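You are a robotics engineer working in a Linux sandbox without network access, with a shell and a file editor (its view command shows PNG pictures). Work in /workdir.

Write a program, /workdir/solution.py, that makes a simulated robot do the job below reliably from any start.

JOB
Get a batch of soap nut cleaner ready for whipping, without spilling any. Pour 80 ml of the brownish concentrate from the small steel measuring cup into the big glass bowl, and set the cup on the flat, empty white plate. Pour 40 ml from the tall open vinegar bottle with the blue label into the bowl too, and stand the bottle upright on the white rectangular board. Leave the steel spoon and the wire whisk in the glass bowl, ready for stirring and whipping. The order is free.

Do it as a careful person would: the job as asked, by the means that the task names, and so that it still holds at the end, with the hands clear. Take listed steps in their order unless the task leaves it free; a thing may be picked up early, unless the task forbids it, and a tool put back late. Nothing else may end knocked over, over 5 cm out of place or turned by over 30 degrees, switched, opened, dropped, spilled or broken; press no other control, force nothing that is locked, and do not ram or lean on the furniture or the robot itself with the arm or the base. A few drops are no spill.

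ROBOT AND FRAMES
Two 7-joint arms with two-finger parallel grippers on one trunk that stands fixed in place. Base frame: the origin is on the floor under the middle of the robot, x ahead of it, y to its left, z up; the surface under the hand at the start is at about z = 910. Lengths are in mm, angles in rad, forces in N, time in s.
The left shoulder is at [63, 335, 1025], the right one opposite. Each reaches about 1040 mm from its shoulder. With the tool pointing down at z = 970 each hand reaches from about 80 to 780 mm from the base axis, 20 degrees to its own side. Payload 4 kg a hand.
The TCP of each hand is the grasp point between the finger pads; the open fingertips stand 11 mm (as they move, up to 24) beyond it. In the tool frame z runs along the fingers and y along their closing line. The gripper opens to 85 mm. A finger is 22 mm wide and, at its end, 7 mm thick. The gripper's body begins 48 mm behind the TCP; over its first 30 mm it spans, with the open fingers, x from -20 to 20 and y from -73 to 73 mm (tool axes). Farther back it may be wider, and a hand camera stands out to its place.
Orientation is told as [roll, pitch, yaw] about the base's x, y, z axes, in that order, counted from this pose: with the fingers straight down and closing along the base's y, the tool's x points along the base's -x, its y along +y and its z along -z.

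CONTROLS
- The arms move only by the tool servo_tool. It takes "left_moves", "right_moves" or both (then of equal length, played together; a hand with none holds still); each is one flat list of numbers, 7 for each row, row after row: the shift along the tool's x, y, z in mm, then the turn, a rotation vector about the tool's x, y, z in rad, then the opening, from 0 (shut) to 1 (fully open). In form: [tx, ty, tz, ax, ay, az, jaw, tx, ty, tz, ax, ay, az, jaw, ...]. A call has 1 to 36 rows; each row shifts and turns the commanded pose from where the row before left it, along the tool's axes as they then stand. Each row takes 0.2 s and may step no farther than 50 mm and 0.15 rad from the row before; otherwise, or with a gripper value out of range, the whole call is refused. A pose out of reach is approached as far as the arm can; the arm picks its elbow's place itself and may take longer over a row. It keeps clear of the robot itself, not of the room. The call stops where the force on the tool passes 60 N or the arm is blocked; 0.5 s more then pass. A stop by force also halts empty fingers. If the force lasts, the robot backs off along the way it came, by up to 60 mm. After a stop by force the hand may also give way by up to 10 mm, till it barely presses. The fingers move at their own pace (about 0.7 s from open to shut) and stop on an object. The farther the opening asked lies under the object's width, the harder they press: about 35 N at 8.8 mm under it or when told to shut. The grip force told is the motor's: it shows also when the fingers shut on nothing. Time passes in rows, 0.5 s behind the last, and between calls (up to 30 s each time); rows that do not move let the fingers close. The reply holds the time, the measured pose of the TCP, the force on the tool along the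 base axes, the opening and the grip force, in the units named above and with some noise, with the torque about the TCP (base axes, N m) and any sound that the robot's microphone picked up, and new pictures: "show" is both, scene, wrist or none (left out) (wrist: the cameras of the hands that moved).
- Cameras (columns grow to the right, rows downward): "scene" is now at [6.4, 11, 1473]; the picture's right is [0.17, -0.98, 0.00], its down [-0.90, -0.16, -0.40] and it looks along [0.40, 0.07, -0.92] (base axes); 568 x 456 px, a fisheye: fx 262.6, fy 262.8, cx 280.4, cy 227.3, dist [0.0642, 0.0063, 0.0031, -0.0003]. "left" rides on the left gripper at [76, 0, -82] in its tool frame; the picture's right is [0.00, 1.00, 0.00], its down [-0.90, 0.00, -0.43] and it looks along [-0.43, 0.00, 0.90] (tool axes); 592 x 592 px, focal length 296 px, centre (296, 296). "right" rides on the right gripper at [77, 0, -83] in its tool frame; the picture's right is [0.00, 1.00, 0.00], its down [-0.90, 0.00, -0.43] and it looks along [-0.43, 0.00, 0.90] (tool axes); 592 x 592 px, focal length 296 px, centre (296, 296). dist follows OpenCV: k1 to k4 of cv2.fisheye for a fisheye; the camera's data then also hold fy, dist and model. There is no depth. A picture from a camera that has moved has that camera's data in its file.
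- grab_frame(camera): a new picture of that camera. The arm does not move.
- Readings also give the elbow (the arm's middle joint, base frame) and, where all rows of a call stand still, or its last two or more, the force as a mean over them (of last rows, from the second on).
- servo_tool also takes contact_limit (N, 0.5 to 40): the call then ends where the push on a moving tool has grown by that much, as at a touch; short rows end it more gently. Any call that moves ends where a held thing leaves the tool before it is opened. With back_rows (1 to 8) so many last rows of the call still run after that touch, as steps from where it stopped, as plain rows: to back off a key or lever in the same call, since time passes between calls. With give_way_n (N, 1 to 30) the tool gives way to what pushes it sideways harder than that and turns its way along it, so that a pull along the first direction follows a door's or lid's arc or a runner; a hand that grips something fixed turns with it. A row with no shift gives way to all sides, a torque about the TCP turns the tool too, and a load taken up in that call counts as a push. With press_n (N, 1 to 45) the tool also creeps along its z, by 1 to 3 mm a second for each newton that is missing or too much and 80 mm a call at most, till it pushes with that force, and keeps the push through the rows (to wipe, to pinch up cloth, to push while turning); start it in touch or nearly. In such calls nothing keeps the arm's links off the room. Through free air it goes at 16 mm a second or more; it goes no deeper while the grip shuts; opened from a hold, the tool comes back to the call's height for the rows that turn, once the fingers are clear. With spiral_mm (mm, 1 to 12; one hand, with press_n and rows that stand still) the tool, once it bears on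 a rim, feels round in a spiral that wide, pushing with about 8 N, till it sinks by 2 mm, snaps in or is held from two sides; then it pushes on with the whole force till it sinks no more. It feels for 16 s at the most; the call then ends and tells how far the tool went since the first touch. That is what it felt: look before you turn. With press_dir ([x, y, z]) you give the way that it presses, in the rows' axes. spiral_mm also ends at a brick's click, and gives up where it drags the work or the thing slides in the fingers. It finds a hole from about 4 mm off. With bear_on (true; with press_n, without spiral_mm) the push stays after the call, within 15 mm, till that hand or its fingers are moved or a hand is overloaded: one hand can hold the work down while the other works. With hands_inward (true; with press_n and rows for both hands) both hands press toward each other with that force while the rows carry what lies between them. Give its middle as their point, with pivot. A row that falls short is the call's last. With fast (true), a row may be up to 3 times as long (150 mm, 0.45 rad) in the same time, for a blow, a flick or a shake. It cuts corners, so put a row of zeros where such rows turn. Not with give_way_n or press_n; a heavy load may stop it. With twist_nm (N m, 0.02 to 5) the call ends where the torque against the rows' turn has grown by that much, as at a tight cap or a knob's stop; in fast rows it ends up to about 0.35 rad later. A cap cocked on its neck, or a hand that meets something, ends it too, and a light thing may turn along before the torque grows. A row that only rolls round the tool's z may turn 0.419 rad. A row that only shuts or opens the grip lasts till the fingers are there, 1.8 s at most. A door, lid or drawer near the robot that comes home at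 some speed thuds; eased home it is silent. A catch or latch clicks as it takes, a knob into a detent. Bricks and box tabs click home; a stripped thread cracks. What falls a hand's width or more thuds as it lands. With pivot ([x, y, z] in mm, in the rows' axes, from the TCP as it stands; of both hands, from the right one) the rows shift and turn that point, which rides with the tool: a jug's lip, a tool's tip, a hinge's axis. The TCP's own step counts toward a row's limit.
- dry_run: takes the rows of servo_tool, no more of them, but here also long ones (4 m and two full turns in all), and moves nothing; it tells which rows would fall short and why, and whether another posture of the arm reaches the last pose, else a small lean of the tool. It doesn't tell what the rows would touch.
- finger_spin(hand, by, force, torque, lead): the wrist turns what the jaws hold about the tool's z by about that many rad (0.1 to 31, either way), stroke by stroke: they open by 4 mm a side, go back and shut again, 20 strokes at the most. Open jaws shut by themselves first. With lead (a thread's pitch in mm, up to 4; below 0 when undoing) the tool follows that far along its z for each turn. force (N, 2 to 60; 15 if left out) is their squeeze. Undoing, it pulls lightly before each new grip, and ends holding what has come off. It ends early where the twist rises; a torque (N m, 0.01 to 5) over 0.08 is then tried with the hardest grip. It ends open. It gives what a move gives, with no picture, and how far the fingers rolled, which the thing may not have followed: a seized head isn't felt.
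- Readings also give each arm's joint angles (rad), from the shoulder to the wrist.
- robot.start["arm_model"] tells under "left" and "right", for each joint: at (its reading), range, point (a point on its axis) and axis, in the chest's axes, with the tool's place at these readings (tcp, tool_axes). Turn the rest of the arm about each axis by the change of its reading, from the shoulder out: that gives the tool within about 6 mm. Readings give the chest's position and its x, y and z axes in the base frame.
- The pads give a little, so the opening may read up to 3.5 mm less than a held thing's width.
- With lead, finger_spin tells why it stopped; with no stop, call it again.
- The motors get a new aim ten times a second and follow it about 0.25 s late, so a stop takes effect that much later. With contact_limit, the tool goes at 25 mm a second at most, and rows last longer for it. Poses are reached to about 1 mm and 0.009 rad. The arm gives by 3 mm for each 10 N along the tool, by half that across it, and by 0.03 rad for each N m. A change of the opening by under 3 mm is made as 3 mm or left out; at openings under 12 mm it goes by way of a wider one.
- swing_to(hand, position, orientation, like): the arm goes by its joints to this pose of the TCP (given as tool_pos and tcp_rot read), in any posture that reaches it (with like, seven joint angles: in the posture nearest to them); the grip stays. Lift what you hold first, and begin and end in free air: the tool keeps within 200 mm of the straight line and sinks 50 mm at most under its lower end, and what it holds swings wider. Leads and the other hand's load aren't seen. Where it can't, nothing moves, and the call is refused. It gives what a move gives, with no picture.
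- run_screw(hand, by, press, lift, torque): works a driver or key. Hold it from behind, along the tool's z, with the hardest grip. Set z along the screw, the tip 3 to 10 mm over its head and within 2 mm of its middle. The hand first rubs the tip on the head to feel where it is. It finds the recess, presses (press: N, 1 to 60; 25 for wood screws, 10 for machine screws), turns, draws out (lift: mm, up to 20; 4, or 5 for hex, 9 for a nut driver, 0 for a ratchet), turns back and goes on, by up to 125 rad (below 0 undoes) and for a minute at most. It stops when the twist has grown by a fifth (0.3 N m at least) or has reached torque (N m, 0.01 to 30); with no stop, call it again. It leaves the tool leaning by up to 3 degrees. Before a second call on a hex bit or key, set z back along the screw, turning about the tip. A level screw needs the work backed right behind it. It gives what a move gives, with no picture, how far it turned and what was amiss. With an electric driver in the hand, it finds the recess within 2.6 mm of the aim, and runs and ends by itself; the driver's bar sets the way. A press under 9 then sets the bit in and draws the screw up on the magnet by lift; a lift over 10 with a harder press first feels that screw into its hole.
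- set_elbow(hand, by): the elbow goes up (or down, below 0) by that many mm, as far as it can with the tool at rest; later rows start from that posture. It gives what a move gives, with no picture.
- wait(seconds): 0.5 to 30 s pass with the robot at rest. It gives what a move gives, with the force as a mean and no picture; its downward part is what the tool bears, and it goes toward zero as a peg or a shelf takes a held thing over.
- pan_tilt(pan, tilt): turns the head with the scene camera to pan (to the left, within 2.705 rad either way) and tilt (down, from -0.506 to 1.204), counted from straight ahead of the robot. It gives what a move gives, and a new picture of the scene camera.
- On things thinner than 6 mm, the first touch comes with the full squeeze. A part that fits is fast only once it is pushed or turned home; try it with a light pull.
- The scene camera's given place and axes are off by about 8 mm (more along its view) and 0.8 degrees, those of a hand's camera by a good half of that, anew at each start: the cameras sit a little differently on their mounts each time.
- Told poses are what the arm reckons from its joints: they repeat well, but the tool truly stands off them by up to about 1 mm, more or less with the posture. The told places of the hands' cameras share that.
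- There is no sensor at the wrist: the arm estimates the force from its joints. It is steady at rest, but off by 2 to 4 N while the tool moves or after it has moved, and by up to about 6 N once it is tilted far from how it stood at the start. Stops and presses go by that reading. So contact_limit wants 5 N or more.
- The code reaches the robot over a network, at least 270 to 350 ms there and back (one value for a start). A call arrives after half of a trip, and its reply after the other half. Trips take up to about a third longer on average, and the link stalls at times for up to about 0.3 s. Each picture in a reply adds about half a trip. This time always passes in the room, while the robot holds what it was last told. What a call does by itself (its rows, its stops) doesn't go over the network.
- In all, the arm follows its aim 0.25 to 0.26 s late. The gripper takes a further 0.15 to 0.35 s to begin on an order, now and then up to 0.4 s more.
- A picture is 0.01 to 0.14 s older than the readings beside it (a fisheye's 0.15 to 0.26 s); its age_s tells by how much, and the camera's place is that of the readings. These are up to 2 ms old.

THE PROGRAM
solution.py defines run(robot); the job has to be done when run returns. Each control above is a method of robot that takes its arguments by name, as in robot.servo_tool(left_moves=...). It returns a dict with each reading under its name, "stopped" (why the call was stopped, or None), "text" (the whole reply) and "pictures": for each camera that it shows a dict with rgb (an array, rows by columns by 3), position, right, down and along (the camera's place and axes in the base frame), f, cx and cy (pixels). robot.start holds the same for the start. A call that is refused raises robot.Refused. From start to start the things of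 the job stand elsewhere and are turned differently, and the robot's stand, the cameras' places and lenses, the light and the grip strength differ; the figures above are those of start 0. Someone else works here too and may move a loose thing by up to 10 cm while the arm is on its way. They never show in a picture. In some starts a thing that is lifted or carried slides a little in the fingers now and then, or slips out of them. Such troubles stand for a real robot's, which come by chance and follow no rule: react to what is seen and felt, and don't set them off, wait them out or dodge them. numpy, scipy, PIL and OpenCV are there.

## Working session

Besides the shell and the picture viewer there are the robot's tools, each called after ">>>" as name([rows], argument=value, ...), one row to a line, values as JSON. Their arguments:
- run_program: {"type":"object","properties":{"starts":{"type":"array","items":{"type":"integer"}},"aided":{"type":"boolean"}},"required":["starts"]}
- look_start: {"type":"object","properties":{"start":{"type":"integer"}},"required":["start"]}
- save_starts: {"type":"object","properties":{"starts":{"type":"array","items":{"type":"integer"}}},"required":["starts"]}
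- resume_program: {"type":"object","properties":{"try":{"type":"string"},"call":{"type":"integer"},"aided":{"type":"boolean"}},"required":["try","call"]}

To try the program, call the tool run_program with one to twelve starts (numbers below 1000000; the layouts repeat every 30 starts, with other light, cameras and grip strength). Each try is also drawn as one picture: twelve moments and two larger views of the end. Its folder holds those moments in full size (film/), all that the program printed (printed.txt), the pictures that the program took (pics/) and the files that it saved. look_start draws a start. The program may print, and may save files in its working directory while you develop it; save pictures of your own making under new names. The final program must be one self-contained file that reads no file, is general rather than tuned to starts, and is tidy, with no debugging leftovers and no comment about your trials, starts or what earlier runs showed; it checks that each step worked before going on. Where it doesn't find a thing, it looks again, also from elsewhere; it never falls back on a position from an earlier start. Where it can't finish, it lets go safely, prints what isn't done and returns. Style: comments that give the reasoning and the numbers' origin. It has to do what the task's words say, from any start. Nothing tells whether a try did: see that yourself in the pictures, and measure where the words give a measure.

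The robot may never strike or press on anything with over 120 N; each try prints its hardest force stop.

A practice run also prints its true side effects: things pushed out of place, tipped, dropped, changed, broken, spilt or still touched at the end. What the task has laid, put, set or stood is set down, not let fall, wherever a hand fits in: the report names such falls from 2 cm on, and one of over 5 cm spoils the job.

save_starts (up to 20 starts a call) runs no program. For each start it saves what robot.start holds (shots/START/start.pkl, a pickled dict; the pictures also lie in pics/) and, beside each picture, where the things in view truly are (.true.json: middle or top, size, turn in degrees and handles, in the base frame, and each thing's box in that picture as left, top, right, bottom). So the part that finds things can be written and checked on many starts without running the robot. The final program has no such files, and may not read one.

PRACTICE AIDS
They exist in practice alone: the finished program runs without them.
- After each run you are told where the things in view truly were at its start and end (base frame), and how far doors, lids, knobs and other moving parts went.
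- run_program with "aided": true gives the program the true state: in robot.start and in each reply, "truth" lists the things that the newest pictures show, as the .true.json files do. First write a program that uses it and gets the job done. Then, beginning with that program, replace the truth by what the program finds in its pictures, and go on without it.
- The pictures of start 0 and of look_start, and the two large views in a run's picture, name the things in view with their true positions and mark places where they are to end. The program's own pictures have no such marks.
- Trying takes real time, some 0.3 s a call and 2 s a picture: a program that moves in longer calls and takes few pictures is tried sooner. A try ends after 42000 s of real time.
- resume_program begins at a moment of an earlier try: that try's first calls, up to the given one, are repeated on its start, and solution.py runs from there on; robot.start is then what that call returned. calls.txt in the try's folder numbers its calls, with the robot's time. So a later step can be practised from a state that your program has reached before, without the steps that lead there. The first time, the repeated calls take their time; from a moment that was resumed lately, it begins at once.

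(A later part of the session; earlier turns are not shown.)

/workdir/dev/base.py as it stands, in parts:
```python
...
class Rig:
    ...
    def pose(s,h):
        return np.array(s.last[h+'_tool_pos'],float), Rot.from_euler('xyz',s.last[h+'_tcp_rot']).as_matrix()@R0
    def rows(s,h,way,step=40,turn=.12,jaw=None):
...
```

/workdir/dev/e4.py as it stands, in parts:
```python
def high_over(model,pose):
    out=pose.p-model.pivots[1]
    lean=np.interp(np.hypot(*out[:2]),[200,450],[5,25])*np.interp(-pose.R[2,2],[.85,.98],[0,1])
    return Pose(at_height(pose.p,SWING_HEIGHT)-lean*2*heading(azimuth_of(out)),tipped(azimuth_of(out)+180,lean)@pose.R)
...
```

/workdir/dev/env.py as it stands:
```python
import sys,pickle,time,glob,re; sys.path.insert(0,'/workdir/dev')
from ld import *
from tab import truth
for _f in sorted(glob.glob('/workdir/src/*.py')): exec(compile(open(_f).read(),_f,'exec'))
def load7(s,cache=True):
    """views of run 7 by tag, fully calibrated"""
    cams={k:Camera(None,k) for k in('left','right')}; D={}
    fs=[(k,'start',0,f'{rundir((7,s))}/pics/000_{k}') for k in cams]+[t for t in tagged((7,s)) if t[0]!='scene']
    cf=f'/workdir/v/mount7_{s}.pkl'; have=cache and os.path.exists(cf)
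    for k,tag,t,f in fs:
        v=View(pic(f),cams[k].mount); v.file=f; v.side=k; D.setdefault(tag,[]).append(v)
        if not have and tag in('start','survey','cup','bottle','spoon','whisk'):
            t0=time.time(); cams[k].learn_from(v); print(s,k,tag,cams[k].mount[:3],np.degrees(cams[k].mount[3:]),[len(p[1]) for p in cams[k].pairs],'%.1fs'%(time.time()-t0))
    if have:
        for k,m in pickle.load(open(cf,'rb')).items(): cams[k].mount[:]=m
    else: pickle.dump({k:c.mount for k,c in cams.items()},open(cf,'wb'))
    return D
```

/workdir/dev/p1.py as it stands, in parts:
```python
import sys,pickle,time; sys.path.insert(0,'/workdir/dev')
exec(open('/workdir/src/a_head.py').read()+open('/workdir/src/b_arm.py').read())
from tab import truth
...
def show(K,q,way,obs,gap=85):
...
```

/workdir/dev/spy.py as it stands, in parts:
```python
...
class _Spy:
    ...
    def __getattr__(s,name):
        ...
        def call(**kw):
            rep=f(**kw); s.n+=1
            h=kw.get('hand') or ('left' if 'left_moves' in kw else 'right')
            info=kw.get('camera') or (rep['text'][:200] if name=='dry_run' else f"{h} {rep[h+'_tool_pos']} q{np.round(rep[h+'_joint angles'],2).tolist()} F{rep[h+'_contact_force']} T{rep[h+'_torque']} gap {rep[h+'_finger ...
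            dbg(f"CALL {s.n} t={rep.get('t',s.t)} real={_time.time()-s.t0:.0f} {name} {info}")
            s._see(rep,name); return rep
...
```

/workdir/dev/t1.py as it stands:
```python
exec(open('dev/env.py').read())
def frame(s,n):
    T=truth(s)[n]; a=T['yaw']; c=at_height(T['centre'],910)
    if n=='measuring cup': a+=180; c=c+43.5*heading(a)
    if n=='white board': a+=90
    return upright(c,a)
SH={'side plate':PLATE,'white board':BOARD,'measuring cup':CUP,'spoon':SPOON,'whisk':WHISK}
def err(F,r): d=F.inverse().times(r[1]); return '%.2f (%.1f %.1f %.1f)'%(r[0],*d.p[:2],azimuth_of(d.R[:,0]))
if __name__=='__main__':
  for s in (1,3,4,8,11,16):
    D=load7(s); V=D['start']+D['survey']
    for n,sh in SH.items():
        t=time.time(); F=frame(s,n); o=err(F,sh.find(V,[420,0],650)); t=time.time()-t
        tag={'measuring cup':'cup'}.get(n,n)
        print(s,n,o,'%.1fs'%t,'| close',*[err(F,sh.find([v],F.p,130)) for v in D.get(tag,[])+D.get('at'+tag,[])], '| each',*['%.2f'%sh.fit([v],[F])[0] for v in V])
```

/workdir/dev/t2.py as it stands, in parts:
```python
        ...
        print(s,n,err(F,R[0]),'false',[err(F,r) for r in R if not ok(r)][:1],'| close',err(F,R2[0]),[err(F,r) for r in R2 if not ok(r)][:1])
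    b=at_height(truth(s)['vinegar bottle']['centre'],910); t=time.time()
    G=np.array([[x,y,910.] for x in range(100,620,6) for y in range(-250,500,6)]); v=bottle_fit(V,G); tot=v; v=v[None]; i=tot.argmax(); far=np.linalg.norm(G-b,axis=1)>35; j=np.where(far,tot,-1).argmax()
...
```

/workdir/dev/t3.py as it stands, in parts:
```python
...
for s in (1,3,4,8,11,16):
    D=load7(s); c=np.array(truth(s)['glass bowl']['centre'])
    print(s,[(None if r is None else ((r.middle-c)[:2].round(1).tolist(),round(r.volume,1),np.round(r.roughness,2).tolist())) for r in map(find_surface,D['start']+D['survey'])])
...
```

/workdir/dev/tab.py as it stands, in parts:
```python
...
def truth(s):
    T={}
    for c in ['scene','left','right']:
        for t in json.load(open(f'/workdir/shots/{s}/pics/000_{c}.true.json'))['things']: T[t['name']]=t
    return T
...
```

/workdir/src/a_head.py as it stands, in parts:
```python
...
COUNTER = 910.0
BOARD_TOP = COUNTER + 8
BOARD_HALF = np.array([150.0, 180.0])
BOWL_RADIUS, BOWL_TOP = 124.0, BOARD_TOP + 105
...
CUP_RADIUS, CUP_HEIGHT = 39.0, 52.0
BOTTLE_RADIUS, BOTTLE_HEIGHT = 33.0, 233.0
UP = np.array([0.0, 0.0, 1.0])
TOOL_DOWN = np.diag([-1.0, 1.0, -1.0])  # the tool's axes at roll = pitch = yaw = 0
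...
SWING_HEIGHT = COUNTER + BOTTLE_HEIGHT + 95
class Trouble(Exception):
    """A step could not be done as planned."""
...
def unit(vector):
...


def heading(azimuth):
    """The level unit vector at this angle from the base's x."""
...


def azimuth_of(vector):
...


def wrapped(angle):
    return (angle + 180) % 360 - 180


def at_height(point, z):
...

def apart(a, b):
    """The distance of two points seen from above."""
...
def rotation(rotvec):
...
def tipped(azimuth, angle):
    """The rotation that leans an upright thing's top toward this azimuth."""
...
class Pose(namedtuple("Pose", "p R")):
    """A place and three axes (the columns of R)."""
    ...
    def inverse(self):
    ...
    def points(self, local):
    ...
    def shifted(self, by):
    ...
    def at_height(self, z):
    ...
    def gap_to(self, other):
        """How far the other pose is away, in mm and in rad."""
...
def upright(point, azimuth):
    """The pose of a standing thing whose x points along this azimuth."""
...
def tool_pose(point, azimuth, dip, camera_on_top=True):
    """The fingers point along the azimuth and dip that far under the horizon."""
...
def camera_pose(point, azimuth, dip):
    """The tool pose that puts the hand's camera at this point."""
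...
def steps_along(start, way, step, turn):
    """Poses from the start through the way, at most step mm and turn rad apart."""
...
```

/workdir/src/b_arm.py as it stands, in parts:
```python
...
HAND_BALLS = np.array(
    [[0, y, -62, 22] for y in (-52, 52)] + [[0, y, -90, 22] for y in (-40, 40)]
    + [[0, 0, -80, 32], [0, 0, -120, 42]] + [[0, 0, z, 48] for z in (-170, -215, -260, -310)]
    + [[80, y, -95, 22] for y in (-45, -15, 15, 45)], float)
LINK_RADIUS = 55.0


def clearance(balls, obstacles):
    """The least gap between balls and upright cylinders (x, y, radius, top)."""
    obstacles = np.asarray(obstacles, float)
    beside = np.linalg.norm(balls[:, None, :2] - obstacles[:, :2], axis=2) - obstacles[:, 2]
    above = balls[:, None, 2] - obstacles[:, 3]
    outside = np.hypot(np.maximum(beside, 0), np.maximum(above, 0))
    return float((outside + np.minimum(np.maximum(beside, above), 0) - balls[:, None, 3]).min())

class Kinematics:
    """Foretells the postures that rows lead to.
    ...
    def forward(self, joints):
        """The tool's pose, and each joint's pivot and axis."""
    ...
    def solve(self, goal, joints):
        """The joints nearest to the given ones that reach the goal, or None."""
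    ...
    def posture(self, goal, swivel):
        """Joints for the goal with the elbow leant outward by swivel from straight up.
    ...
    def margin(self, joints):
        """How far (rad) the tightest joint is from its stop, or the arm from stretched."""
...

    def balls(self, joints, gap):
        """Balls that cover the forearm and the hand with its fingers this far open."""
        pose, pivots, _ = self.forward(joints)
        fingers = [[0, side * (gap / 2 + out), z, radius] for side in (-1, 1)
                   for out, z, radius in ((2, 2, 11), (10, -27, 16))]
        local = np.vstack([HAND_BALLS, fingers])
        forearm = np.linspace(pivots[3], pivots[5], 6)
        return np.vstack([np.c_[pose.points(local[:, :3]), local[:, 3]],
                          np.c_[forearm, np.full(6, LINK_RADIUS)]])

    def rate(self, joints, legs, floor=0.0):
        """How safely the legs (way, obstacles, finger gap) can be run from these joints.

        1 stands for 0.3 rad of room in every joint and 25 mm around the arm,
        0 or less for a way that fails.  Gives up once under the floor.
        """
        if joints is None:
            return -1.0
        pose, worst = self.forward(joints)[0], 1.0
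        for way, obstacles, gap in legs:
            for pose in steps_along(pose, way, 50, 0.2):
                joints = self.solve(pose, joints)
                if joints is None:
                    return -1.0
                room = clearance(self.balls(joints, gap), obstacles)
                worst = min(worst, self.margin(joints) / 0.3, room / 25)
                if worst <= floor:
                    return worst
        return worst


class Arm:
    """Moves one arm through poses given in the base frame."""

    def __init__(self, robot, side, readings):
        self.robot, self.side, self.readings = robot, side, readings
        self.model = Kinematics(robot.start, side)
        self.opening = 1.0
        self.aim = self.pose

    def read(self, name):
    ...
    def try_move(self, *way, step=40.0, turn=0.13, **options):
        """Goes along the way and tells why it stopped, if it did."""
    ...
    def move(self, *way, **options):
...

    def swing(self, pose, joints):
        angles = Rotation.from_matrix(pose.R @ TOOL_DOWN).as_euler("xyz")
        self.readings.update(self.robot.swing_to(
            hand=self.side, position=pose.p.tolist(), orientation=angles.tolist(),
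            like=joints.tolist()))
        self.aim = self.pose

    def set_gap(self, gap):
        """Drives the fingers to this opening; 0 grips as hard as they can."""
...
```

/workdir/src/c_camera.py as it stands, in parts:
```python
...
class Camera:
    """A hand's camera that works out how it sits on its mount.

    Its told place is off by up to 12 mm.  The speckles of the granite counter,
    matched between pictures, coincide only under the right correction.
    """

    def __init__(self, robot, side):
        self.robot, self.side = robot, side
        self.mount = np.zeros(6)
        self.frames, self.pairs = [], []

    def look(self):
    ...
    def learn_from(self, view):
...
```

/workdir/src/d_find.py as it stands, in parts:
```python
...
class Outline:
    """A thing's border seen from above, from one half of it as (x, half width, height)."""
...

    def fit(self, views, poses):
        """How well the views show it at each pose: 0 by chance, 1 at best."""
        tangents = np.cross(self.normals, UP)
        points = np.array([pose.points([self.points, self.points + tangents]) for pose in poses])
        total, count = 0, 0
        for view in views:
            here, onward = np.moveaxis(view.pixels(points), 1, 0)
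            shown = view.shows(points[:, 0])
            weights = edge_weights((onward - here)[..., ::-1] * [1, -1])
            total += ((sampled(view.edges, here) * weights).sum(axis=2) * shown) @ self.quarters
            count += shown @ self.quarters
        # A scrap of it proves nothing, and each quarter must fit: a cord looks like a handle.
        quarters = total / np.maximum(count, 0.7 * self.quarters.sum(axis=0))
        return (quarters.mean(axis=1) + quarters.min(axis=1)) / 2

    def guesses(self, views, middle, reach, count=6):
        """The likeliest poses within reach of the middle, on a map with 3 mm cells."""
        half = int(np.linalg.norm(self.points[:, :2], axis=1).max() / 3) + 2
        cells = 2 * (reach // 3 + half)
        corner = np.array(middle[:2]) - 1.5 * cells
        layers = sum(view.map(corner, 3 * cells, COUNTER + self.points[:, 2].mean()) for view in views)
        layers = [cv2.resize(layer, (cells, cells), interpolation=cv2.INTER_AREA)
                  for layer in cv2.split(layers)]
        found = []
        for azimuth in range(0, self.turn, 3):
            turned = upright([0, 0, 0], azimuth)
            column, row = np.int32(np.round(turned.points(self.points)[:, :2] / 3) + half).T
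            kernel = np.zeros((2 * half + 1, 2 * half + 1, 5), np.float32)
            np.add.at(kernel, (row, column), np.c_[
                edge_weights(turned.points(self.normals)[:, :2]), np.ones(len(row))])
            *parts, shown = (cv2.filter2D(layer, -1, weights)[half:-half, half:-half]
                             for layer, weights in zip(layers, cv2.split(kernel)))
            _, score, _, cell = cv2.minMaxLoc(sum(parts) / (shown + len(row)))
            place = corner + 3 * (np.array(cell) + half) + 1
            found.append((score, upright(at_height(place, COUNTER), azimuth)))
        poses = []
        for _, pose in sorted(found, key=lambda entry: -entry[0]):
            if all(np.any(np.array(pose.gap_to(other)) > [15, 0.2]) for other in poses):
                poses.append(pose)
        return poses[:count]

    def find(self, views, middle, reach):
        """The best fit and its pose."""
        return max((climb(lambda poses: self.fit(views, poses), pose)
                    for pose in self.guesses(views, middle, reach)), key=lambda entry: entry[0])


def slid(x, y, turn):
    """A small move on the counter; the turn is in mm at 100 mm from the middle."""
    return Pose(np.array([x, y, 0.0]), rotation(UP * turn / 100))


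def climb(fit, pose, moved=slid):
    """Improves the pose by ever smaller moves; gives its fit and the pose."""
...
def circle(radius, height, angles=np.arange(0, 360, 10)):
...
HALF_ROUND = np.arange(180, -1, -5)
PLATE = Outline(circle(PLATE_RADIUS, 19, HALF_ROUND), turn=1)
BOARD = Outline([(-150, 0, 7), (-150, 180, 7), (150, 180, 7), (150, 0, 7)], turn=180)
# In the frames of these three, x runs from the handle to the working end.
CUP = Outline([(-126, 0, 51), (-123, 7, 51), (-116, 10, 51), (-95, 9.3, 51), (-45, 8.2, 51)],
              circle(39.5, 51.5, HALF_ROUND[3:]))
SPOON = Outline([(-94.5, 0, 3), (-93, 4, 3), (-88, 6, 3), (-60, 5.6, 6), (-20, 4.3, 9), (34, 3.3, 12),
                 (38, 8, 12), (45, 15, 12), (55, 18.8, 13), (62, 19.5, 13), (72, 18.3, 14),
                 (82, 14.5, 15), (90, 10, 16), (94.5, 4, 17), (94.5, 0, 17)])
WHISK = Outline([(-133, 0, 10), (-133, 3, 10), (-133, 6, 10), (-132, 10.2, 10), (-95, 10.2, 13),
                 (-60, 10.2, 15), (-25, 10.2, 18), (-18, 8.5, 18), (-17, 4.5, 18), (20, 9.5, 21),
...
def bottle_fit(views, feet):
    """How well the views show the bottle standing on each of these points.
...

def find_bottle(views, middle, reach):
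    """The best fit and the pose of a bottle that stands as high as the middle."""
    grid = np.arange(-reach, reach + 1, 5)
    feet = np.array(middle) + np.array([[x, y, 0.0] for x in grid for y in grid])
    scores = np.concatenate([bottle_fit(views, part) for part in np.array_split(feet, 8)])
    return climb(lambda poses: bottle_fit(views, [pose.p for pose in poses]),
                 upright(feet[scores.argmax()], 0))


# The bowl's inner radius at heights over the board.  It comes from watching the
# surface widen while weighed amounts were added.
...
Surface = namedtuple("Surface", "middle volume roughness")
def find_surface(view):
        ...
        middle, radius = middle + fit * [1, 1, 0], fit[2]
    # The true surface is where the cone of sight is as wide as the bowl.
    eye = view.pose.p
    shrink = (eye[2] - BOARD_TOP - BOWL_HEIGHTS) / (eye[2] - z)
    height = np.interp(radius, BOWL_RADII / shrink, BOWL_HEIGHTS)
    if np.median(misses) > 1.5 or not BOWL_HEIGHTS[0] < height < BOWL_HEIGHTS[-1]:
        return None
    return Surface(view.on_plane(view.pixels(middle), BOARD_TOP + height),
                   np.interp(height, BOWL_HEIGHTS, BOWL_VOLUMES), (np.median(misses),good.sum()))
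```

```bash
cd /workdir; python - <<'EOF'
s=open('src/b_arm.py').read()
s=s.replace('''LINK_RADIUS = 55.0
''','''LINK_RADIUS = 55.0

# A stretch of a plan: tool poses, what to keep off, the fingers' gap, and balls
# (in the tool frame) that cover what they hold.
Leg = namedtuple("Leg", "way obstacles gap load", defaults=(85, np.zeros((0, 4))))


def placed(balls, pose):
    return np.c_[pose.points(balls[:, :3]), balls[:, 3]]
''')
a=s.index('    def balls(self'); b=s.index('class Arm:')
s=s[:a]+'''    def balls(self, joints, gap):
        """Balls that cover the forearm and the hand with its fingers this far open."""
        pose, pivots, _ = self.forward(joints)
        tip = np.interp(gap, [20, 85], [12, 2])  # the tips come forward as they shut
        fingers = [[0, side * (gap / 2 + out), z, radius] for side in (-1, 1)
                   for out, z, radius in ((2, tip, 11), (10, -27, 16))]
        forearm = np.c_[np.linspace(pivots[3], pivots[5], 6), np.full(6, LINK_RADIUS)]
        return np.vstack([placed(np.vstack([HAND_BALLS, fingers]), pose), forearm])

    def rate(self, joints, legs, other_arm, floor=0.0):
        """How safely the legs can be run from these joints, past the other arm's balls.

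        1 stands for 0.3 rad of room in every joint and 15 mm around arm and
        load, 0 or less for a way that fails.  Gives up once under the floor.
        """
        if joints is None:
            return -1.0
        pose, worst = self.forward(joints)[0], 1.0
        for leg in legs:
            for pose in steps_along(pose, leg.way, 40, 0.15):
                joints = self.solve(pose, joints)
                if joints is None:
                    return -1.0
                balls = np.vstack([self.balls(joints, leg.gap), placed(leg.load, pose)])
                between = cdist(balls[:, :3], other_arm[:, :3]) - balls[:, 3:] - other_arm[:, 3]
                room = min(clearance(balls, leg.obstacles), between.min() - 10)
                worst = min(worst, self.margin(joints) / 0.3, room / 15)
                if worst <= floor:
                    return worst
        return worst


'''+s[b:]
s=s.replace('''    def swing(self, pose, joints):''','''    def high_over(self, pose):
        """A pose to swing to or from.  That high, a steep tool must lean to be in reach."""
        out = (pose.p - self.model.pivots[1]) * [1, 1, 0]
        lean = (np.interp(np.linalg.norm(out), [200, 450], [5, 25])
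                * np.interp(-pose.R[2, 2], [0.85, 0.98], [0, 1]))
        return Pose(at_height(pose.p, SWING_HEIGHT) - 2 * lean * unit(out),
                    tipped(azimuth_of(-out), lean) @ pose.R)

    def swing(self, pose, joints):
        if self.aim.p[2] < SWING_HEIGHT - 25:
            clear = self.aim.at_height(max(self.aim.p[2], BOWL_TOP + 90))
            self.move(clear, self.high_over(clear))''')
s=s.replace("        self.model = Kinematics(robot.start, side)\n","        self.model, self.camera = Kinematics(robot.start, side), Camera(robot, side)\n")
open('src/b_arm.py','w').write(s)

s=open('src/d_find.py').read()
s=s.replace("(np.median(misses),good.sum()))","np.median(misses))")
s=s.replace('''    def fit(self, views, poses):
        """How well the views show it at each pose: 0 by chance, 1 at best."""''','''    def fit(self, views, poses, whole=True):
        """How well the views show it at each pose: 0 by chance, 1 at best."""''')
s=s.replace('''        # A scrap of it''','''        if not whole:
            return total.sum(axis=1) / np.maximum(count.sum(axis=1), 0.3 * len(self.points))
        # A scrap of it''')
a=s.index('    def find(self, views'); b=s.index('def slid(')
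s=s[:a].rstrip()+'\n\n\n'+s[b:]
a=s.index('def find_bottle'); b=s.index("# The bowl's inner radius")
s=s[:a]+'''class BottleShape:
    """Stands in for an Outline where the border depends on the viewpoint."""

    @staticmethod
    def fit(views, poses, whole=True):
        return bottle_fit(views, [pose.p for pose in poses])

    @staticmethod
    def guesses(views, middle, reach):
        grid = np.arange(-reach, reach + 1, 4)
        feet = middle + np.array([[x, y, 0.0] for x in grid for y in grid])
        scores = np.concatenate([bottle_fit(views, part) for part in np.array_split(feet, 8)])
        return [upright(feet[scores.argmax()], 0)]


'''+s[b:]
s=s.replace("COUNTER + self.points[:, 2].mean()","middle[2] + self.points[:, 2].mean()").replace("at_height(place, COUNTER)","at_height(place, middle[2])")
s=s.replace("PLATE = Outline","PLATE_SHAPE = Outline").replace("BOARD = Outline","BOARD_SHAPE = Outline").replace("CUP = Outline(","CUP_SHAPE = Outline(\n    ").replace("SPOON = Outline(","SPOON_SHAPE = Outline(\n    ").replace("WHISK = Outline(","WHISK_SHAPE = Outline(\n    ")
s=s.replace("\n              circle(39.5","\n    circle(39.5").replace("\n                 (","\n     (").replace("\n                [(20, 6","\n    [(20, 6")
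open('src/d_find.py','w').write(s)
EOF
cat > src/e_things.py <<'EOF'
# ---------------------------------------------------------------- the things

class Thing:
    """What the job knows about one thing.  Its frame's origin is on its support."""

    name = shape = None
    side = "right"  # the hand that looks for it and handles it
    area = (400, -300)  # the middle of the part of the counter that is searched
    least_fit = 0.5  # about halfway between its own fit and that of look-alikes

    def find(self, views, middle, reach):
        """Its pose within reach of the middle and as high as that, or None."""
        fit, pose = max((climb(lambda poses: self.shape.fit(views, poses), guess)
                         for guess in self.shape.guesses(views, middle, reach)),
                        key=lambda found: found[0])
        return pose if fit >= self.least_fit else None

    def confirm(self, view, pose, moved=slid):
        """Its pose if the view, which may show only a part, has it about there; else None."""
        fit, pose = climb(lambda poses: self.shape.fit([view], poses, whole=False), pose, moved)
        return pose if fit >= 0.8 * self.least_fit else None


class Plate(Thing):
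    name, shape = "plate", PLATE_SHAPE
    floor = 6.0  # how high its flat middle is


class Board(Thing):
    name, shape, side, area, least_fit = "board", BOARD_SHAPE, "left", (600, 100), 0.4


class Vessel(Thing):
    """A thing to pour from."""

    amount = lip_radius = height = overhang = None
    tilts = lip_heights = tilt_steps = ()

    def pouring(self, bowl, toward, aside, tilt):
        """Its pose when it leans toward an azimuth that lies aside of the hand's own."""
        turn = tipped(toward, tilt) @ upright(bowl, toward - aside).R
        lip = at_height(bowl, BOWL_TOP + np.interp(tilt, self.tilts, self.lip_heights))
        lip += self.overhang * heading(toward)
        return Pose(lip - turn @ (self.lip_radius * heading(aside) + self.height * UP), turn)


class Cup(Vessel):
    name, shape, area, amount = "cup", CUP_SHAPE, (400, -150), 80
    balls = np.array([[*point, 12] for height in (10, 42)
                      for point in circle(28, height, range(0, 360, 45))]
                     + [[x, 0, 51, 10] for x in (-60, -90, -116)])
    # It is taken by the edges of its handle, which leaves the rim free.
    width, opening = 18, 45
    lip_radius, height, overhang = CUP_RADIUS, CUP_HEIGHT, -5
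    # Upright, its foot clears the bowl's rim; the lip then sinks, so that the stream is short.
    tilts, lip_heights, tilt_steps = (0, 12, 30, 45, 85), (70, 42, 15, 5, 5), (3, 3, 2.2, 2.5, 4)
    first_tilt = 12  # up to 190 of its 230 ml stay in at this
    ways = [(120, 60), (135, 60), (105, 60), (150, 60), (90, 60), (120, 40), (140, 40)]

    @staticmethod
    def approaches():
        """Ways to it, in its frame: a pose to look from, one close by, and the grip."""
        yield [tool_pose([-72, 0, z], 0, 45) for z in (125, 82, 50)]


class Bottle(Vessel):
    name, shape, area, least_fit, amount = "bottle", BottleShape, (400, 100), 0.38, 40
    balls = np.array([[*point, 12] for point in circle(22, 10, range(0, 360, 60))]
                     + [[0, 0, z, BOTTLE_RADIUS] for z in (35, 60, 85, 110, 130)]
                     + [[0, 0, 165, 23], [0, 0, 195, 15], [0, 0, 220, 16]])
    # It is taken just over its centre of mass, so that it does not twist in the fingers.
    width, opening = 64, 85
    # A thin stream clings to the neck for some 50 mm, so the mouth goes past the middle.
    lip_radius, height, overhang = 0, BOTTLE_HEIGHT, 10
    tilts = (0, 30, 45, 60, 76, 84, 88, 104)
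    lip_heights = (252, 232, 172, 128, 84, 63, 54, 34)
    tilt_steps = (4, 4, 4, 4, 3, 1.5, 0.9, 0.9)  # lying flat, it gives 14 ml a degree
    first_tilt = 60  # three quarters full, it would begin to run here
    ways = [(105, 48), (120, 55), (120, 45), (90, 45), (135, 55)]

    @staticmethod
    def approaches():
        for azimuth in (80, 100, 60, 120, 40):
            yield [tool_pose(height * UP - back * heading(azimuth), azimuth, 22)
                   for back, height in ((135, 195), (55, 145), (0, 100))]


class Utensil(Thing):
    """A thing to lean in the bowl, head down and with its handle on the rim."""

    side, area = "left", (400, 300)
    grips = leanings = ()
    slope = rest = None

    def approaches(self):
        # Shut, the tips reach 24 mm past the TCP and stay 2 mm over the counter.
        for along, camera_on_top in itertools.product(self.grips, (False, True)):
            yield [tool_pose(point, 0, 90, camera_on_top)
                   for point in ([0, 0, 135], [along, 0, 62], [along, 0, 26])]

    def leaning(self, bowl, outward, roll, slope):
        """Its pose with the resting point on the rim at the outward azimuth."""
        turn = (tipped(outward + 180, slope) @ upright(bowl, outward + 180).R
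                @ rotation([np.radians(roll), 0, 0]))
        return Pose(at_height(bowl, BOWL_TOP) + 113 * heading(outward) - turn @ self.rest, turn)


class Spoon(Utensil):
    name, shape, least_fit = "spoon", SPOON_SHAPE, 0.47
    balls = np.array([[-88, 0, 3, 7], [-55, 0, 6, 7], [15, 0, 10, 7], [55, 0, 12, 19], [78, 0, 14, 17]])
    width, opening, grips = 9, 30, (-20, -40, 0)
    # At this slope its tip is just over the bowl's floor.
    slope, rest = 37, np.array([-70, 0, 6])
    leanings = ((0, 0), (-30, 0), (30, 15))


class Whisk(Utensil):
    name, shape, least_fit = "whisk", WHISK_SHAPE, 0.34
    balls = np.array([[-133, 0, 10, 11], [-95, 0, 13, 11], [-60, 0, 15, 11], [-25, 0, 18, 11],
                      [20, 0, 21, 12], [60, 0, 24, 21], [90, 0, 26, 28], [117, 0, 28, 28]])
    width, opening, grips = 20, 42, (-95, -112, -80)
    slope, rest = 33, np.array([-60, 0, 5])
    # Rolling it about its handle lets the hand come from the robot's side.
    leanings = ((70, 35), (100, 45), (45, 25))


PLATE, BOARD, CUP, BOTTLE, SPOON, WHISK = Plate(), Board(), Cup(), Bottle(), Spoon(), Whisk()


EOF
cat > src/f_job.py <<'EOF'
# ---------------------------------------------------------------- the job

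# High poses to look from.  The first two of each hand cover its half of the
# counter and differ enough in turn and height to calibrate its camera.
LOOKOUTS = {
    "left": [camera_pose([300, 480, 1350], -100, 68), camera_pose([450, 300, 1350], -60, 62),
             camera_pose([330, 300, 1350], 0, 62), camera_pose([400, 150, 1350], -80, 62),
             camera_pose([520, 100, 1350], -10, 62)],
    "right": [tool_pose([290, -410, SWING_HEIGHT], 110, 80), camera_pose([430, -150, 1350], 60, 62),
              camera_pose([300, -120, 1350], 80, 35), camera_pose([330, -400, 1350], 0, 62),
              camera_pose([330, 30, 1350], 70, 40)],
}
NUDGE = 130  # someone may move a thing by 100 mm; this far it is looked for around its last place
CARRY_HEIGHT = BOWL_TOP + 20


class Job:
    def __init__(self, robot):
        self.robot, self.readings = robot, dict(robot.start)
        self.arms = {side: Arm(robot, side, self.readings) for side in LOOKOUTS}
        self.left, self.right = self.arms["left"], self.arms["right"]
        self.bowl = None  # the middle of the liquid's surface
        self.places = {}  # where each thing was last seen
        self.grip = None  # the tool's pose in the frame of the thing that it holds
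        self.poured = {CUP: 0.0, BOTTLE: 0.0}

    # ---- looking

    def go_to_lookout(self, arm, index):
        pose = LOOKOUTS[arm.side][index]
        if arm.aim.gap_to(pose)[0] > 10:
            arm.swing(pose, arm.model.posture(pose, 25))

    def survey(self):
        """Calibrates both cameras and notes what they show."""
        views = []
        for arm in self.arms.values():
            views.append(View(self.robot.start["pictures"][arm.side], arm.camera.mount))
            arm.camera.learn_from(views[-1])
        for arm, index in ((self.right, 0), (self.left, 1), (self.left, 0), (self.right, 1)):
            self.go_to_lookout(arm, index)
            views.append(arm.camera.look())
            arm.camera.learn_from(views[-1])
        for thing in (BOTTLE, CUP, PLATE, SPOON, WHISK):
            self.places[thing] = thing.find(views, at_height(thing.area, COUNTER), 330)
        surfaces = [surface for surface in map(find_surface, views) if surface]
        if not surfaces:
            surfaces = [self.search("left", "bowl", lambda seen: find_surface(seen[-1]))]
        self.bowl = min(surfaces, key=lambda surface: surface.roughness).middle
        self.place_of(BOTTLE)  # no hand may go low before this tall thing is known

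    def search(self, side, name, find):
        """Looks from one lookout after the other until find makes something of the views."""
        for arm in self.arms.values():
            self.go_to_lookout(arm, 0)
        views = []
        for index in range(len(LOOKOUTS[side])):
            self.go_to_lookout(self.arms[side], index)
            views.append(self.arms[side].camera.look())
            found = find(views[-2:])
            if found:
                return found
        raise Trouble(f"the {name} is nowhere to be seen")

    def place_of(self, thing):
        if not self.places.get(thing):
            middle = at_height(thing.area, COUNTER)
            self.places[thing] = self.search(thing.side, thing.name,
                                             lambda views: thing.find(views, middle, 330))
        return self.places[thing]

    def watch_bowl(self, height):
        """Brings the left camera this high over the rim, on the side away from the right hand."""
        for _ in range(3):
            pose = camera_pose(at_height(self.bowl, BOWL_TOP + height) - 130 * heading(-70), -70, 47)
            self.reach(self.left, [(None, [Leg([pose], self.obstacles())])])
            before, self.bowl = self.bowl, self.surface().middle
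            if apart(before, self.bowl) < 10:
                break

    def surface(self):
        for _ in range(3):
            surface = find_surface(self.left.camera.look())
            if surface:
                return surface
            self.left.wait(0.5)
        raise Trouble("the liquid in the bowl can't be seen")

    def calm_volume(self):
        """The volume in the bowl, once two readings agree and so the waves have died."""
        volumes = [self.surface().volume]
        for _ in range(6):
            self.left.wait(1.0)
            volumes.append(self.surface().volume)
            if abs(volumes[-1] - volumes[-2]) < 0.7:
                break
        return np.mean(volumes[-2:])

    # ---- planning

    def obstacles(self, *but):
        """Upright cylinders for the bowl's liquid and rim and for the standing vessels."""
        cylinders = [[*self.bowl[:2], 100, self.bowl[2] + 10]]
        cylinders += [[*(self.bowl + point)[:2], 9, BOWL_TOP] for point in circle(BOWL_RADIUS - 8, 0)]
        for vessel in (CUP, BOTTLE):
            if vessel not in but and self.places.get(vessel):
                cylinders += [[x, y, radius, z + radius]
                              for x, y, z, radius in placed(vessel.balls, self.places[vessel])]
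        return cylinders

    def choose(self, arm, options, may_swing=False):
        """The first safe one of the (label, legs) options, else the safest that will do.

        Gives it with the swing (pose, joints) that has to come first, or None.
        """
        other = self.left if arm is self.right else self.right
        other_arm = other.model.balls(other.joints, other.gap)
        best_rate, best = 0.1, None
        for label, legs in options:
            first = legs[0].way[0]
            high, (shift, spin) = arm.high_over(first), arm.aim.gap_to(first)
            swings = [None] if not may_swing or (shift < 200 and spin < 0.8) else []
            if may_swing:
                swings += [(high, arm.model.posture(high, swivel)) for swivel in (35, 50, 20)]
            for swing in swings:
                rate = arm.model.rate(swing[1] if swing else arm.joints, legs, other_arm, best_rate)
                if rate > best_rate:
                    best_rate, best = rate, (label, legs, swing)
                if rate >= 0.6:
                    return best
        if not best:
            raise Trouble(f"the {arm.side} arm has no safe way")
        return best

    def reach(self, arm, options):
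        """Takes the empty hand to the first pose of the chosen option and gives its label."""
        label, legs, swing = self.choose(arm, options, may_swing=True)
        if swing:
            arm.swing(*swing)
        arm.move(legs[0].way[0])
        return label

    def carrying(self, thing, grip, poses):
        """The leg that takes a held thing through these poses."""
        return Leg([pose.times(grip) for pose in poses], self.obstacles(thing), thing.width,
                   placed(thing.balls, grip.inverse()))

    def ways_to_pour(self, vessel, start, grip):
        for height, way in itertools.product((CARRY_HEIGHT, COUNTER + BOTTLE_HEIGHT + 25), vessel.ways):
            poses = [vessel.pouring(self.bowl, *way, tilt) for tilt in vessel.tilts]
            there = [start.at_height(height), poses[0].at_height(height), poses[0]]
            yield way, [self.carrying(vessel, grip, there), self.carrying(vessel, grip, poses[1:])]

    def ways_to_lean(self, utensil, start, grip):
        # It is turned in front of the bowl and to its left, where its head hits nothing.
        height = BOWL_TOP + 40
        spot = at_height(self.bowl, height) + [-190, 190, 0]
        lying = azimuth_of(start.R[:, 0])
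        for (outward, roll), long_way in itertools.product(utensil.leanings, (0, 360)):
            turn = wrapped(outward + 180 - lying)
            turn -= long_way * np.sign(turn)
            over = utensil.leaning(self.bowl, outward, roll, utensil.slope / 2).shifted(70 * UP)
            there = [start.at_height(height)]
            there += [upright(spot, lying + share * turn) for share in np.linspace(0, 1, 4)] + [over]
            goal = utensil.leaning(self.bowl, outward, roll, utensil.slope)
            # The last leg ends on the rim, so only the standing vessels count there.
            yield goal, [self.carrying(utensil, grip, there),
                         Leg([goal.shifted(25 * UP).times(grip)], self.obstacles(), utensil.opening)]

    def ways_to_take(self, thing, place, onward):
        """Approaches to the thing, each with the ways onward that it has to allow."""
        approaches = sorted(thing.approaches(),
                            key=lambda way: -self.finger_room(thing, place.times(way[-1])))
        for approach in approaches:
            way = [place.times(pose) for pose in approach]
            for _, legs in onward(thing, place, approach[-1]):
                yield approach, [Leg(way[:1], self.obstacles()),
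                                 Leg(way[1:], self.obstacles(thing), thing.opening), *legs]

    def finger_room(self, thing, tool):
        """How far flat neighbours are from the fingertips' middles, up to an ample 16 mm."""
        tips = tool.points([[0, side * (thing.opening / 2 + 4), 20] for side in (-1, 1)])
        return min([16] + [cdist(tips, self.places[other].points(other.shape.points)).min().round()
                           for other in (BOARD, SPOON, WHISK)
                           if other is not thing and self.places.get(other)])

    # ---- handling

    def holds(self, thing):
        return abs(self.arms[thing.side].gap - thing.width) < 5

    def take(self, thing, onward):
        """Grips the thing and lifts it, starting over if it is moved, missed or lost."""
        arm = self.arms[thing.side]
        for _ in range(7):
            place = self.place_of(thing)
            approach = self.reach(arm, self.ways_to_take(thing, place, onward))
            seen = self.places[thing] = thing.find([arm.camera.look()], place.p, NUDGE)
            if not seen or np.any(np.array(seen.gap_to(place)) > [12, 0.1]):
                continue
            if self.close_in(thing, approach):
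                arm.set_gap(0)
                if self.holds(thing):
                    self.grip = self.places[thing].inverse().times(arm.aim)
                    lifted = self.places[thing].at_height(CARRY_HEIGHT).times(self.grip)
                    if not arm.try_move(lifted, step=12) and self.holds(thing):
                        return
                    if self.holds(thing):
                        raise Trouble(f"the {thing.name} is caught on something")
                arm.set_gap(thing.opening)
            arm.move(seen.times(approach[1]), seen.times(approach[0]), step=20)
            arm.set_gap(85)
        raise Trouble(f"the {thing.name} could not be picked up")

    def close_in(self, thing, approach):
        """Brings the fingers round the thing, as long as it is seen to stay where it was."""
        arm = self.arms[thing.side]
        arm.set_gap(thing.opening)
        for pose in approach[1:]:
            if arm.try_move(self.places[thing].times(pose), step=10, contact_limit=10):
                return False
            if thing is BOTTLE and pose is approach[-1]:
                break  # its ring is out of the picture by now
            seen = thing.confirm(arm.camera.look(), self.places[thing])
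            grip = approach[-1]
            if not seen or abs(seen.times(grip).inverse().times(self.places[thing].times(grip)).p[1]) > 5:
                return False
            if isinstance(thing, Vessel):
                self.places[thing] = seen
        return True

    def held_pose(self, thing):
        """Where the held thing is now.  The cup is in view, so a slide of it is noticed."""
        arm = self.arms[thing.side]
        if not self.holds(thing):
            raise Trouble(f"the {thing.name} slipped out of the fingers")
        pose = arm.aim.times(self.grip.inverse())
        arm.camera.look()
        return pose

    def pour(self, vessel):
        """Pours until the bowl has gained the vessel's amount; a short pour is topped up."""
        arm = self.right
        self.watch_bowl(172)
        start = self.held_pose(vessel)
        way, legs, _ = self.choose(arm, self.ways_to_pour(vessel, start, self.grip))
        arm.move(*legs[0].way, step=20, turn=0.08)
        tilt = 0.0

        def tip(goal, pace=0.06):
            nonlocal tilt
            tilts = np.linspace(tilt, goal, int(abs(goal - tilt) / 6) + 2)[1:]
            tilt = goal
            arm.move(*[vessel.pouring(self.bowl, *way, angle).times(self.grip) for angle in tilts],
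                     step=25, turn=pace)

        try:
            tip(vessel.first_tilt)
            before, running = self.calm_volume() - self.poured[vessel], tilt
            for _ in range(4):
                running = self.dose(vessel, tip, running, before + vessel.amount)
                tip(running - 12)
                arm.wait(3)  # for the last drops, too
                self.poured[vessel] = self.calm_volume() - before
                if self.enough(vessel):
                    break
        finally:
            if self.holds(vessel):
                tip(0, 0.11)
        self.watch_bowl(300)
        print(f"Poured {self.poured[vessel]:.0f} ml from the {vessel.name}.")

    def dose(self, vessel, tip, tilt, goal):
        """Steers the tilt for a stream that thins toward the goal; gives the last tilt."""
        times, volumes = [], []
        for _ in range(70):
            tip(tilt)
            times.append(self.readings["t"])
            volumes.append(self.surface().volume)
            # Waves put single readings off by 3 ml, so a line goes through the last four.
            flow, volume = 0.0, volumes[-1]
            if len(times) > 2:
                flow, volume = np.polyfit(np.array(times[-4:]) - times[-1], volumes[-4:], 1)
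            missing = goal - volume
            if missing < 0.5 + 1.2 * flow:  # the stream takes 1.2 s to stop
                break
            if tilt >= vessel.tilts[-1] and len(times) > 3 and flow < 0.1:
                break
            wanted = np.clip(missing / 10, 0.8, 4)
            step = np.interp(tilt, vessel.tilts, vessel.tilt_steps) * min(1, 0.25 + missing / 30)
            tilt = min(tilt + step * np.clip(1.5 * (1 - flow / wanted), -0.3, 1), vessel.tilts[-1])
        return tilt

    def enough(self, vessel):
        return self.poured[vessel] > vessel.amount - 2

    def stand(self, vessel, goals):
        """Carries the vessel to just over one of the goals, and gives that one."""
        start = self.held_pose(vessel)
        options = ((goal, [self.carrying(vessel, self.grip, [
            start.at_height(height), goal.at_height(height), goal.shifted(30 * UP), goal])])
            for height in (max(start.p[2], goals[0].p[2] + 30), CARRY_HEIGHT, COUNTER + BOTTLE_HEIGHT + 25)
            for goal in goals)
        goal, legs, _ = self.choose(self.right, options)
        self.right.move(*legs[0].way[:-1], step=22, turn=0.08)
        return goal

    def set_down(self, vessel, goal):
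        """Lowers the vessel, lets go, backs off and looks where it stands."""
        arm = self.right
        self.held_pose(vessel)
        # A vessel that is pressed down springs out of the fingers as they open.
        if arm.try_move(goal.times(self.grip), step=2, contact_limit=6):
            arm.move(arm.aim.shifted(2 * UP))
        self.places[vessel] = goal
        arm.set_gap(arm.gap + 5)
        arm.set_gap(vessel.opening)
        look, near, grip = next(vessel.approaches())
        here = goal.times(upright([0, 0, 0], azimuth_of(self.grip.R[:, 2]) - azimuth_of(grip.R[:, 2])))
        arm.move(here.times(near), here.times(look), step=15)
        arm.set_gap(85)
        self.places[vessel] = vessel.find([arm.camera.look()], goal.p, NUDGE)
        if not self.places[vessel] or apart(self.places[vessel].p, goal.p) > 12:
            raise Trouble(f"the {vessel.name} does not stand where it was put")

    def empty_out(self, vessel):
        self.watch_bowl(300)
        self.take(vessel, self.ways_to_pour)
        if not self.enough(vessel):
            self.pour(vessel)

    # ---- the four steps

    def do_cup(self):
        plate = self.place_of(PLATE)
        self.empty_out(CUP)
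        for _ in range(3):
            goal = self.stand(CUP, [upright(plate.p + PLATE.floor * UP, azimuth)
                                    for azimuth in (70, 90, 50, 110)])
            # From here the plate's rim shows all round the cup.
            plate = self.places[PLATE] = PLATE.find([self.right.camera.look()], plate.p, NUDGE)
            if not plate:
                break
            if apart(plate.p, goal.p) < 10:
                return self.set_down(CUP, goal)
        raise Trouble("the plate is not where it was")

    def do_bottle(self):
        self.empty_out(BOTTLE)
        board = self.places[BOARD] = BOARD.find([self.left.camera.look()], at_height(self.bowl, COUNTER), 160)
        if not board:
            raise Trouble("the board is not to be seen")
        # The bowl leaves only the corners free.  The one nearest the right arm comes first.
        corners = board.points([[*(signs * (BOARD_HALF - BOTTLE_RADIUS - 9)), 0]
                                for signs in itertools.product((1, -1), repeat=2)])
        corners = sorted(corners, key=lambda corner: apart(corner, self.right.model.pivots[1]))
        goals = [upright(at_height(corner, BOARD_TOP), azimuth - azimuth_of(self.grip.R[:, 2]))
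                 for corner in corners for azimuth in (65, 50, 80, 100, 20)]
        self.set_down(BOTTLE, self.stand(BOTTLE, goals))

    def do_utensil(self, utensil):
        arm = self.left
        self.go_to_lookout(self.right, 0)
        self.take(utensil, self.ways_to_lean)
        goal, legs, _ = self.choose(arm, self.ways_to_lean(utensil, self.held_pose(utensil), self.grip))
        arm.move(*legs[0].way)
        self.held_pose(utensil)
        arm.try_move(*legs[1].way, goal.shifted(2 * UP).times(self.grip), step=5, contact_limit=7)
        self.held_pose(utensil)
        arm.set_gap(40)
        arm.move(arm.aim.shifted(70 * UP), step=20)
        arm.set_gap(85)
        self.places[utensil] = None
        utensil.confirm(arm.camera.look(), goal)

    def let_go(self, thing):
        """After trouble, puts a thing that is still held back where it was taken from."""
        arm = self.arms[thing.side]
        if arm.opening == 0 and arm.gap > 3:
            home = self.places[thing].times(self.grip)
            height = max(arm.aim.p[2], home.p[2] + 130)
            arm.try_move(arm.aim.at_height(height), home.at_height(height), home.shifted(30 * UP),
                         step=20, turn=0.08)
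            arm.try_move(arm.aim.at_height(home.p[2]), step=3, contact_limit=6)
        if arm.opening < 1:
            arm.set_gap(thing.opening)
            arm.try_move(arm.aim.shifted(50 * UP - 60 * arm.aim.R[:, 2]), step=20)
            arm.set_gap(85)


def run(robot):
    job = Job(robot)
    undone = {CUP: job.do_cup, BOTTLE: job.do_bottle,
              SPOON: lambda: job.do_utensil(SPOON), WHISK: lambda: job.do_utensil(WHISK)}

    def attempt(action, *arguments):
        try:
            action(*arguments)
        except (Trouble, robot.Refused) as trouble:
            print(f"Trouble: {trouble}.")
            return False
        return True

    if attempt(job.survey):
        # A step that fails is tried again after the others, which may have been in its way.
        for thing in 3 * list(undone):
            if thing in undone:
                if attempt(undone[thing]):
                    del undone[thing]
                else:
                    attempt(job.let_go, thing)
    for arm in job.arms.values():
        attempt(job.go_to_lookout, arm, 0)
    for thing in undone:
        print(f"Not done: the {thing.name} is not in its place.")
    for vessel in (CUP, BOTTLE):
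        if not job.enough(vessel):
            print(f"Not done: only {job.poured[vessel]:.0f} of {vessel.amount} ml "
                  f"came from the {vessel.name}.")
EOF
cat > dev/fake.py <<'EOF'
"""kinematic stand-in for the robot with true perception: checks plans on all layouts"""
exec(open('/workdir/dev/t1.py').read().split("if __name__")[0])
NAMES={CUP:'measuring cup',BOTTLE:'vinegar bottle',PLATE:'side plate',BOARD:'white board',SPOON:'spoon',WHISK:'whisk'}
class Fake:
    class Refused(Exception): pass
    def __init__(s,n,jit=None):
        s.start=pickle.load(open(f'/workdir/shots/{n}/start.pkl','rb')); s.K={k:Kinematics(s.start,k) for k in('left','right')}
        s.q={k:s.K[k].home for k in s.K}; s.P={k:s.K[k].tool for k in s.K}; s.g={k:85 for k in s.K}; s.t=0
        s.W={t:frame(n,m) for t,m in NAMES.items()}; s.W[BOTTLE]=upright(s.W[BOTTLE].p,0); s.bowl=at_height(truth(n)['glass bowl']['centre'],950); s.held=None; s.vol=300
        if jit: jit(s)
    def rep(s,stopped=None):
        r={'t':s.t,'stopped':stopped}
        for k in s.K: r.update({k+'_tool_pos':s.P[k].p,k+'_tcp_rot':Rotation.from_matrix(s.P[k].R@TOOL_DOWN).as_euler('xyz'),k+'_joint angles':s.q[k],k+'_finger_gap':s.g[k],k+'_contact_force':[0,0,0]})
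        return r
    def swing_to(s,hand,position,orientation,like):
        s.q[hand]=np.array(like); s.P[hand]=Pose(np.array(position),Rotation.from_euler('xyz',orientation).as_matrix()@TOOL_DOWN); s.t+=3
        if s.K[hand].margin(s.q[hand])<0.05: print('   swing margin',hand,position,s.q[hand])
        return s.rep()
    def wait(s,seconds): s.t+=seconds; return s.rep()
    def servo_tool(s,**kw):
        k='left' if 'left_moves' in kw else 'right'; s.t+=.8
        for r in np.reshape(kw[k+'_moves'],(-1,7)):
            P=s.P[k].times(Pose(r[:3],rotation(r[3:6]))); q=s.K[k].solve(P,s.q[k]); s.t+=.2
            if q is None or s.K[k].margin(q)<-.01: print('   unreachable',k,P.p,q); return s.rep('blocked')
            s.P[k],s.q[k]=P,q
            if r[6]==0 and not s.held:
                t=min([t for t in(CUP,BOTTLE,SPOON,WHISK) if t.side==k],key=lambda t:min(s.W[t].times(a[-1]).gap_to(P)[0] for a in t.approaches())); s.held=(k,t,P.inverse().times(s.W[t])); s.g[k]=t.width
            elif r[6]>0:
                s.g[k]=85*r[6]
                if s.held and s.held[0]==k: s.held=None
            if s.held and s.held[0]==k: s.W[s.held[1]]=P.times(s.held[2])
        return s.rep()
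def patch():
    global find_surface,View
    class V:
        def __init__(s,*a): pass
        def __getattr__(s,n): return lambda *a,**k:s
    View=V
    Camera.look=lambda s:V(); Camera.learn_from=lambda s,v:None
    Thing.find=lambda t,*a,**k:RB.W[t]; Thing.confirm=lambda t,v,p,*a,**k:p
    find_surface=lambda v:Surface(RB.bowl,RB.vol,.05)
    def dose(j,v,tip,tilt,goal): tip(v.tilts[-1]-8); RB.vol=goal; return v.tilts[-1]-8
    Job.dose=dose
    ch=Job.choose
    def choose(j,arm,options,may_swing=False):
        n=[0]
        def cnt():
            for o in options: n[0]+=1; yield o
        t=time.time(); r=ch(j,arm,cnt(),may_swing); o=j.left if arm is j.right else j.right
        rate=arm.model.rate(r[2][1] if r[2] else arm.joints,r[1],o.model.balls(o.joints,o.gap))
        f=sys._getframe(1); f=f.f_back if f.f_code.co_name=='reach' else f
        if rate<.6 or n[0]>1: LOG.append('%s%s:%.2f#%d(%.0fs)'%(f.f_code.co_name,''.join('-'+v.name for v in f.f_locals.values() if isinstance(v,Thing)),rate,n[0],time.time()-t))
        return r
    Job.choose=choose
if __name__=='__main__':
    patch(); _p=print
    print=lambda *a:None if str(a[0]).startswith('Poured') else _p(*a)
    for n in eval(sys.argv[1]):
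        RB=Fake(n); LOG=[]; run(RB); print(n,'t=%.0f'%RB.t,*LOG)
EOF
timeout 550 python dev/fake.py "range(3)"
```

```text
   swing margin right [290.0, -410.0, 1238.0] [-2.01  0.17 -1.78  1.27  0.02  2.    2.15]
   swing margin left [306.9981621365334, 519.6885496956589, 1244.1990323779314] [-1.38  0.37 -0.94  0.97 -0.02  2.17  2.18]
Trouble: the right arm has no safe way.
   swing margin right [290.0, -410.0, 1238.0] [-2.01  0.17 -1.78  1.27  0.02  2.    2.15]
Trouble: the right arm has no safe way.
Trouble: the right arm has no safe way.
   swing margin left [306.9981621365334, 519.6885496956589, 1244.1990323779314] [-1.38  0.37 -0.94  0.97 -0.02  2.17  2.18]
Not done: the bottle is not in its place.
Not done: only 0 of 40 ml came from the bottle.
0 t=149
   swing margin right [290.0, -410.0, 1238.0] [-2.    0.17 -1.78  1.27  0.02  2.    2.15]
   swing margin left [306.9981621365334, 519.6885496956589, 1244.1990323779314] [-1.38  0.37 -0.95  0.97 -0.02  2.17  2.18]
Trouble: the right arm has no safe way.
   swing margin right [290.0, -410.0, 1238.0] [-2.    0.17 -1.78  1.27  0.02  2.    2.15]
Trouble: the right arm has no safe way.
Trouble: the right arm has no safe way.
   swing margin left [306.9981621365334, 519.6885496956589, 1244.1990323779314] [-1.38  0.37 -0.95  0.97 -0.02  2.17  2.18]
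Not done: the bottle is not in its place.
Not done: only 0 of 40 ml came from the bottle.
1 t=150 take-cup:0.60#14(0s) take-whisk:0.53#36(1s)
   swing margin right [290.0, -410.0, 1238.0] [-2.01  0.17 -1.78  1.27  0.02  2.    2.15]
   swing margin left [306.9981621365334, 519.6885496956589, 1244.1990323779314] [-1.38  0.37 -0.93  0.97 -0.02  2.17  2.18]
Trouble: the right arm has no safe way.
   swing margin right [290.0, -410.0, 1238.0] [-2.01  0.17 -1.78  1.27  0.02  2.    2.15]
Trouble: the left arm has no safe way.
Trouble: the right arm has no safe way.
Trouble: the left arm has no safe way.
Trouble: the right arm has no safe way.
Trouble: the left arm has no safe way.
   swing margin left [306.9981621365334, 519.6885496956589, 1244.1990323779314] [-1.38  0.37 -0.93  0.97 -0.02  2.17  2.18]
Not done: the bottle is not in its place.
Not done: the whisk is not in its place.
Not done: only 0 of 40 ml came from the bottle.
2 t=121 take-spoon:0.70#33(1s) do_utensil-spoon:0.70#3(0s)
```

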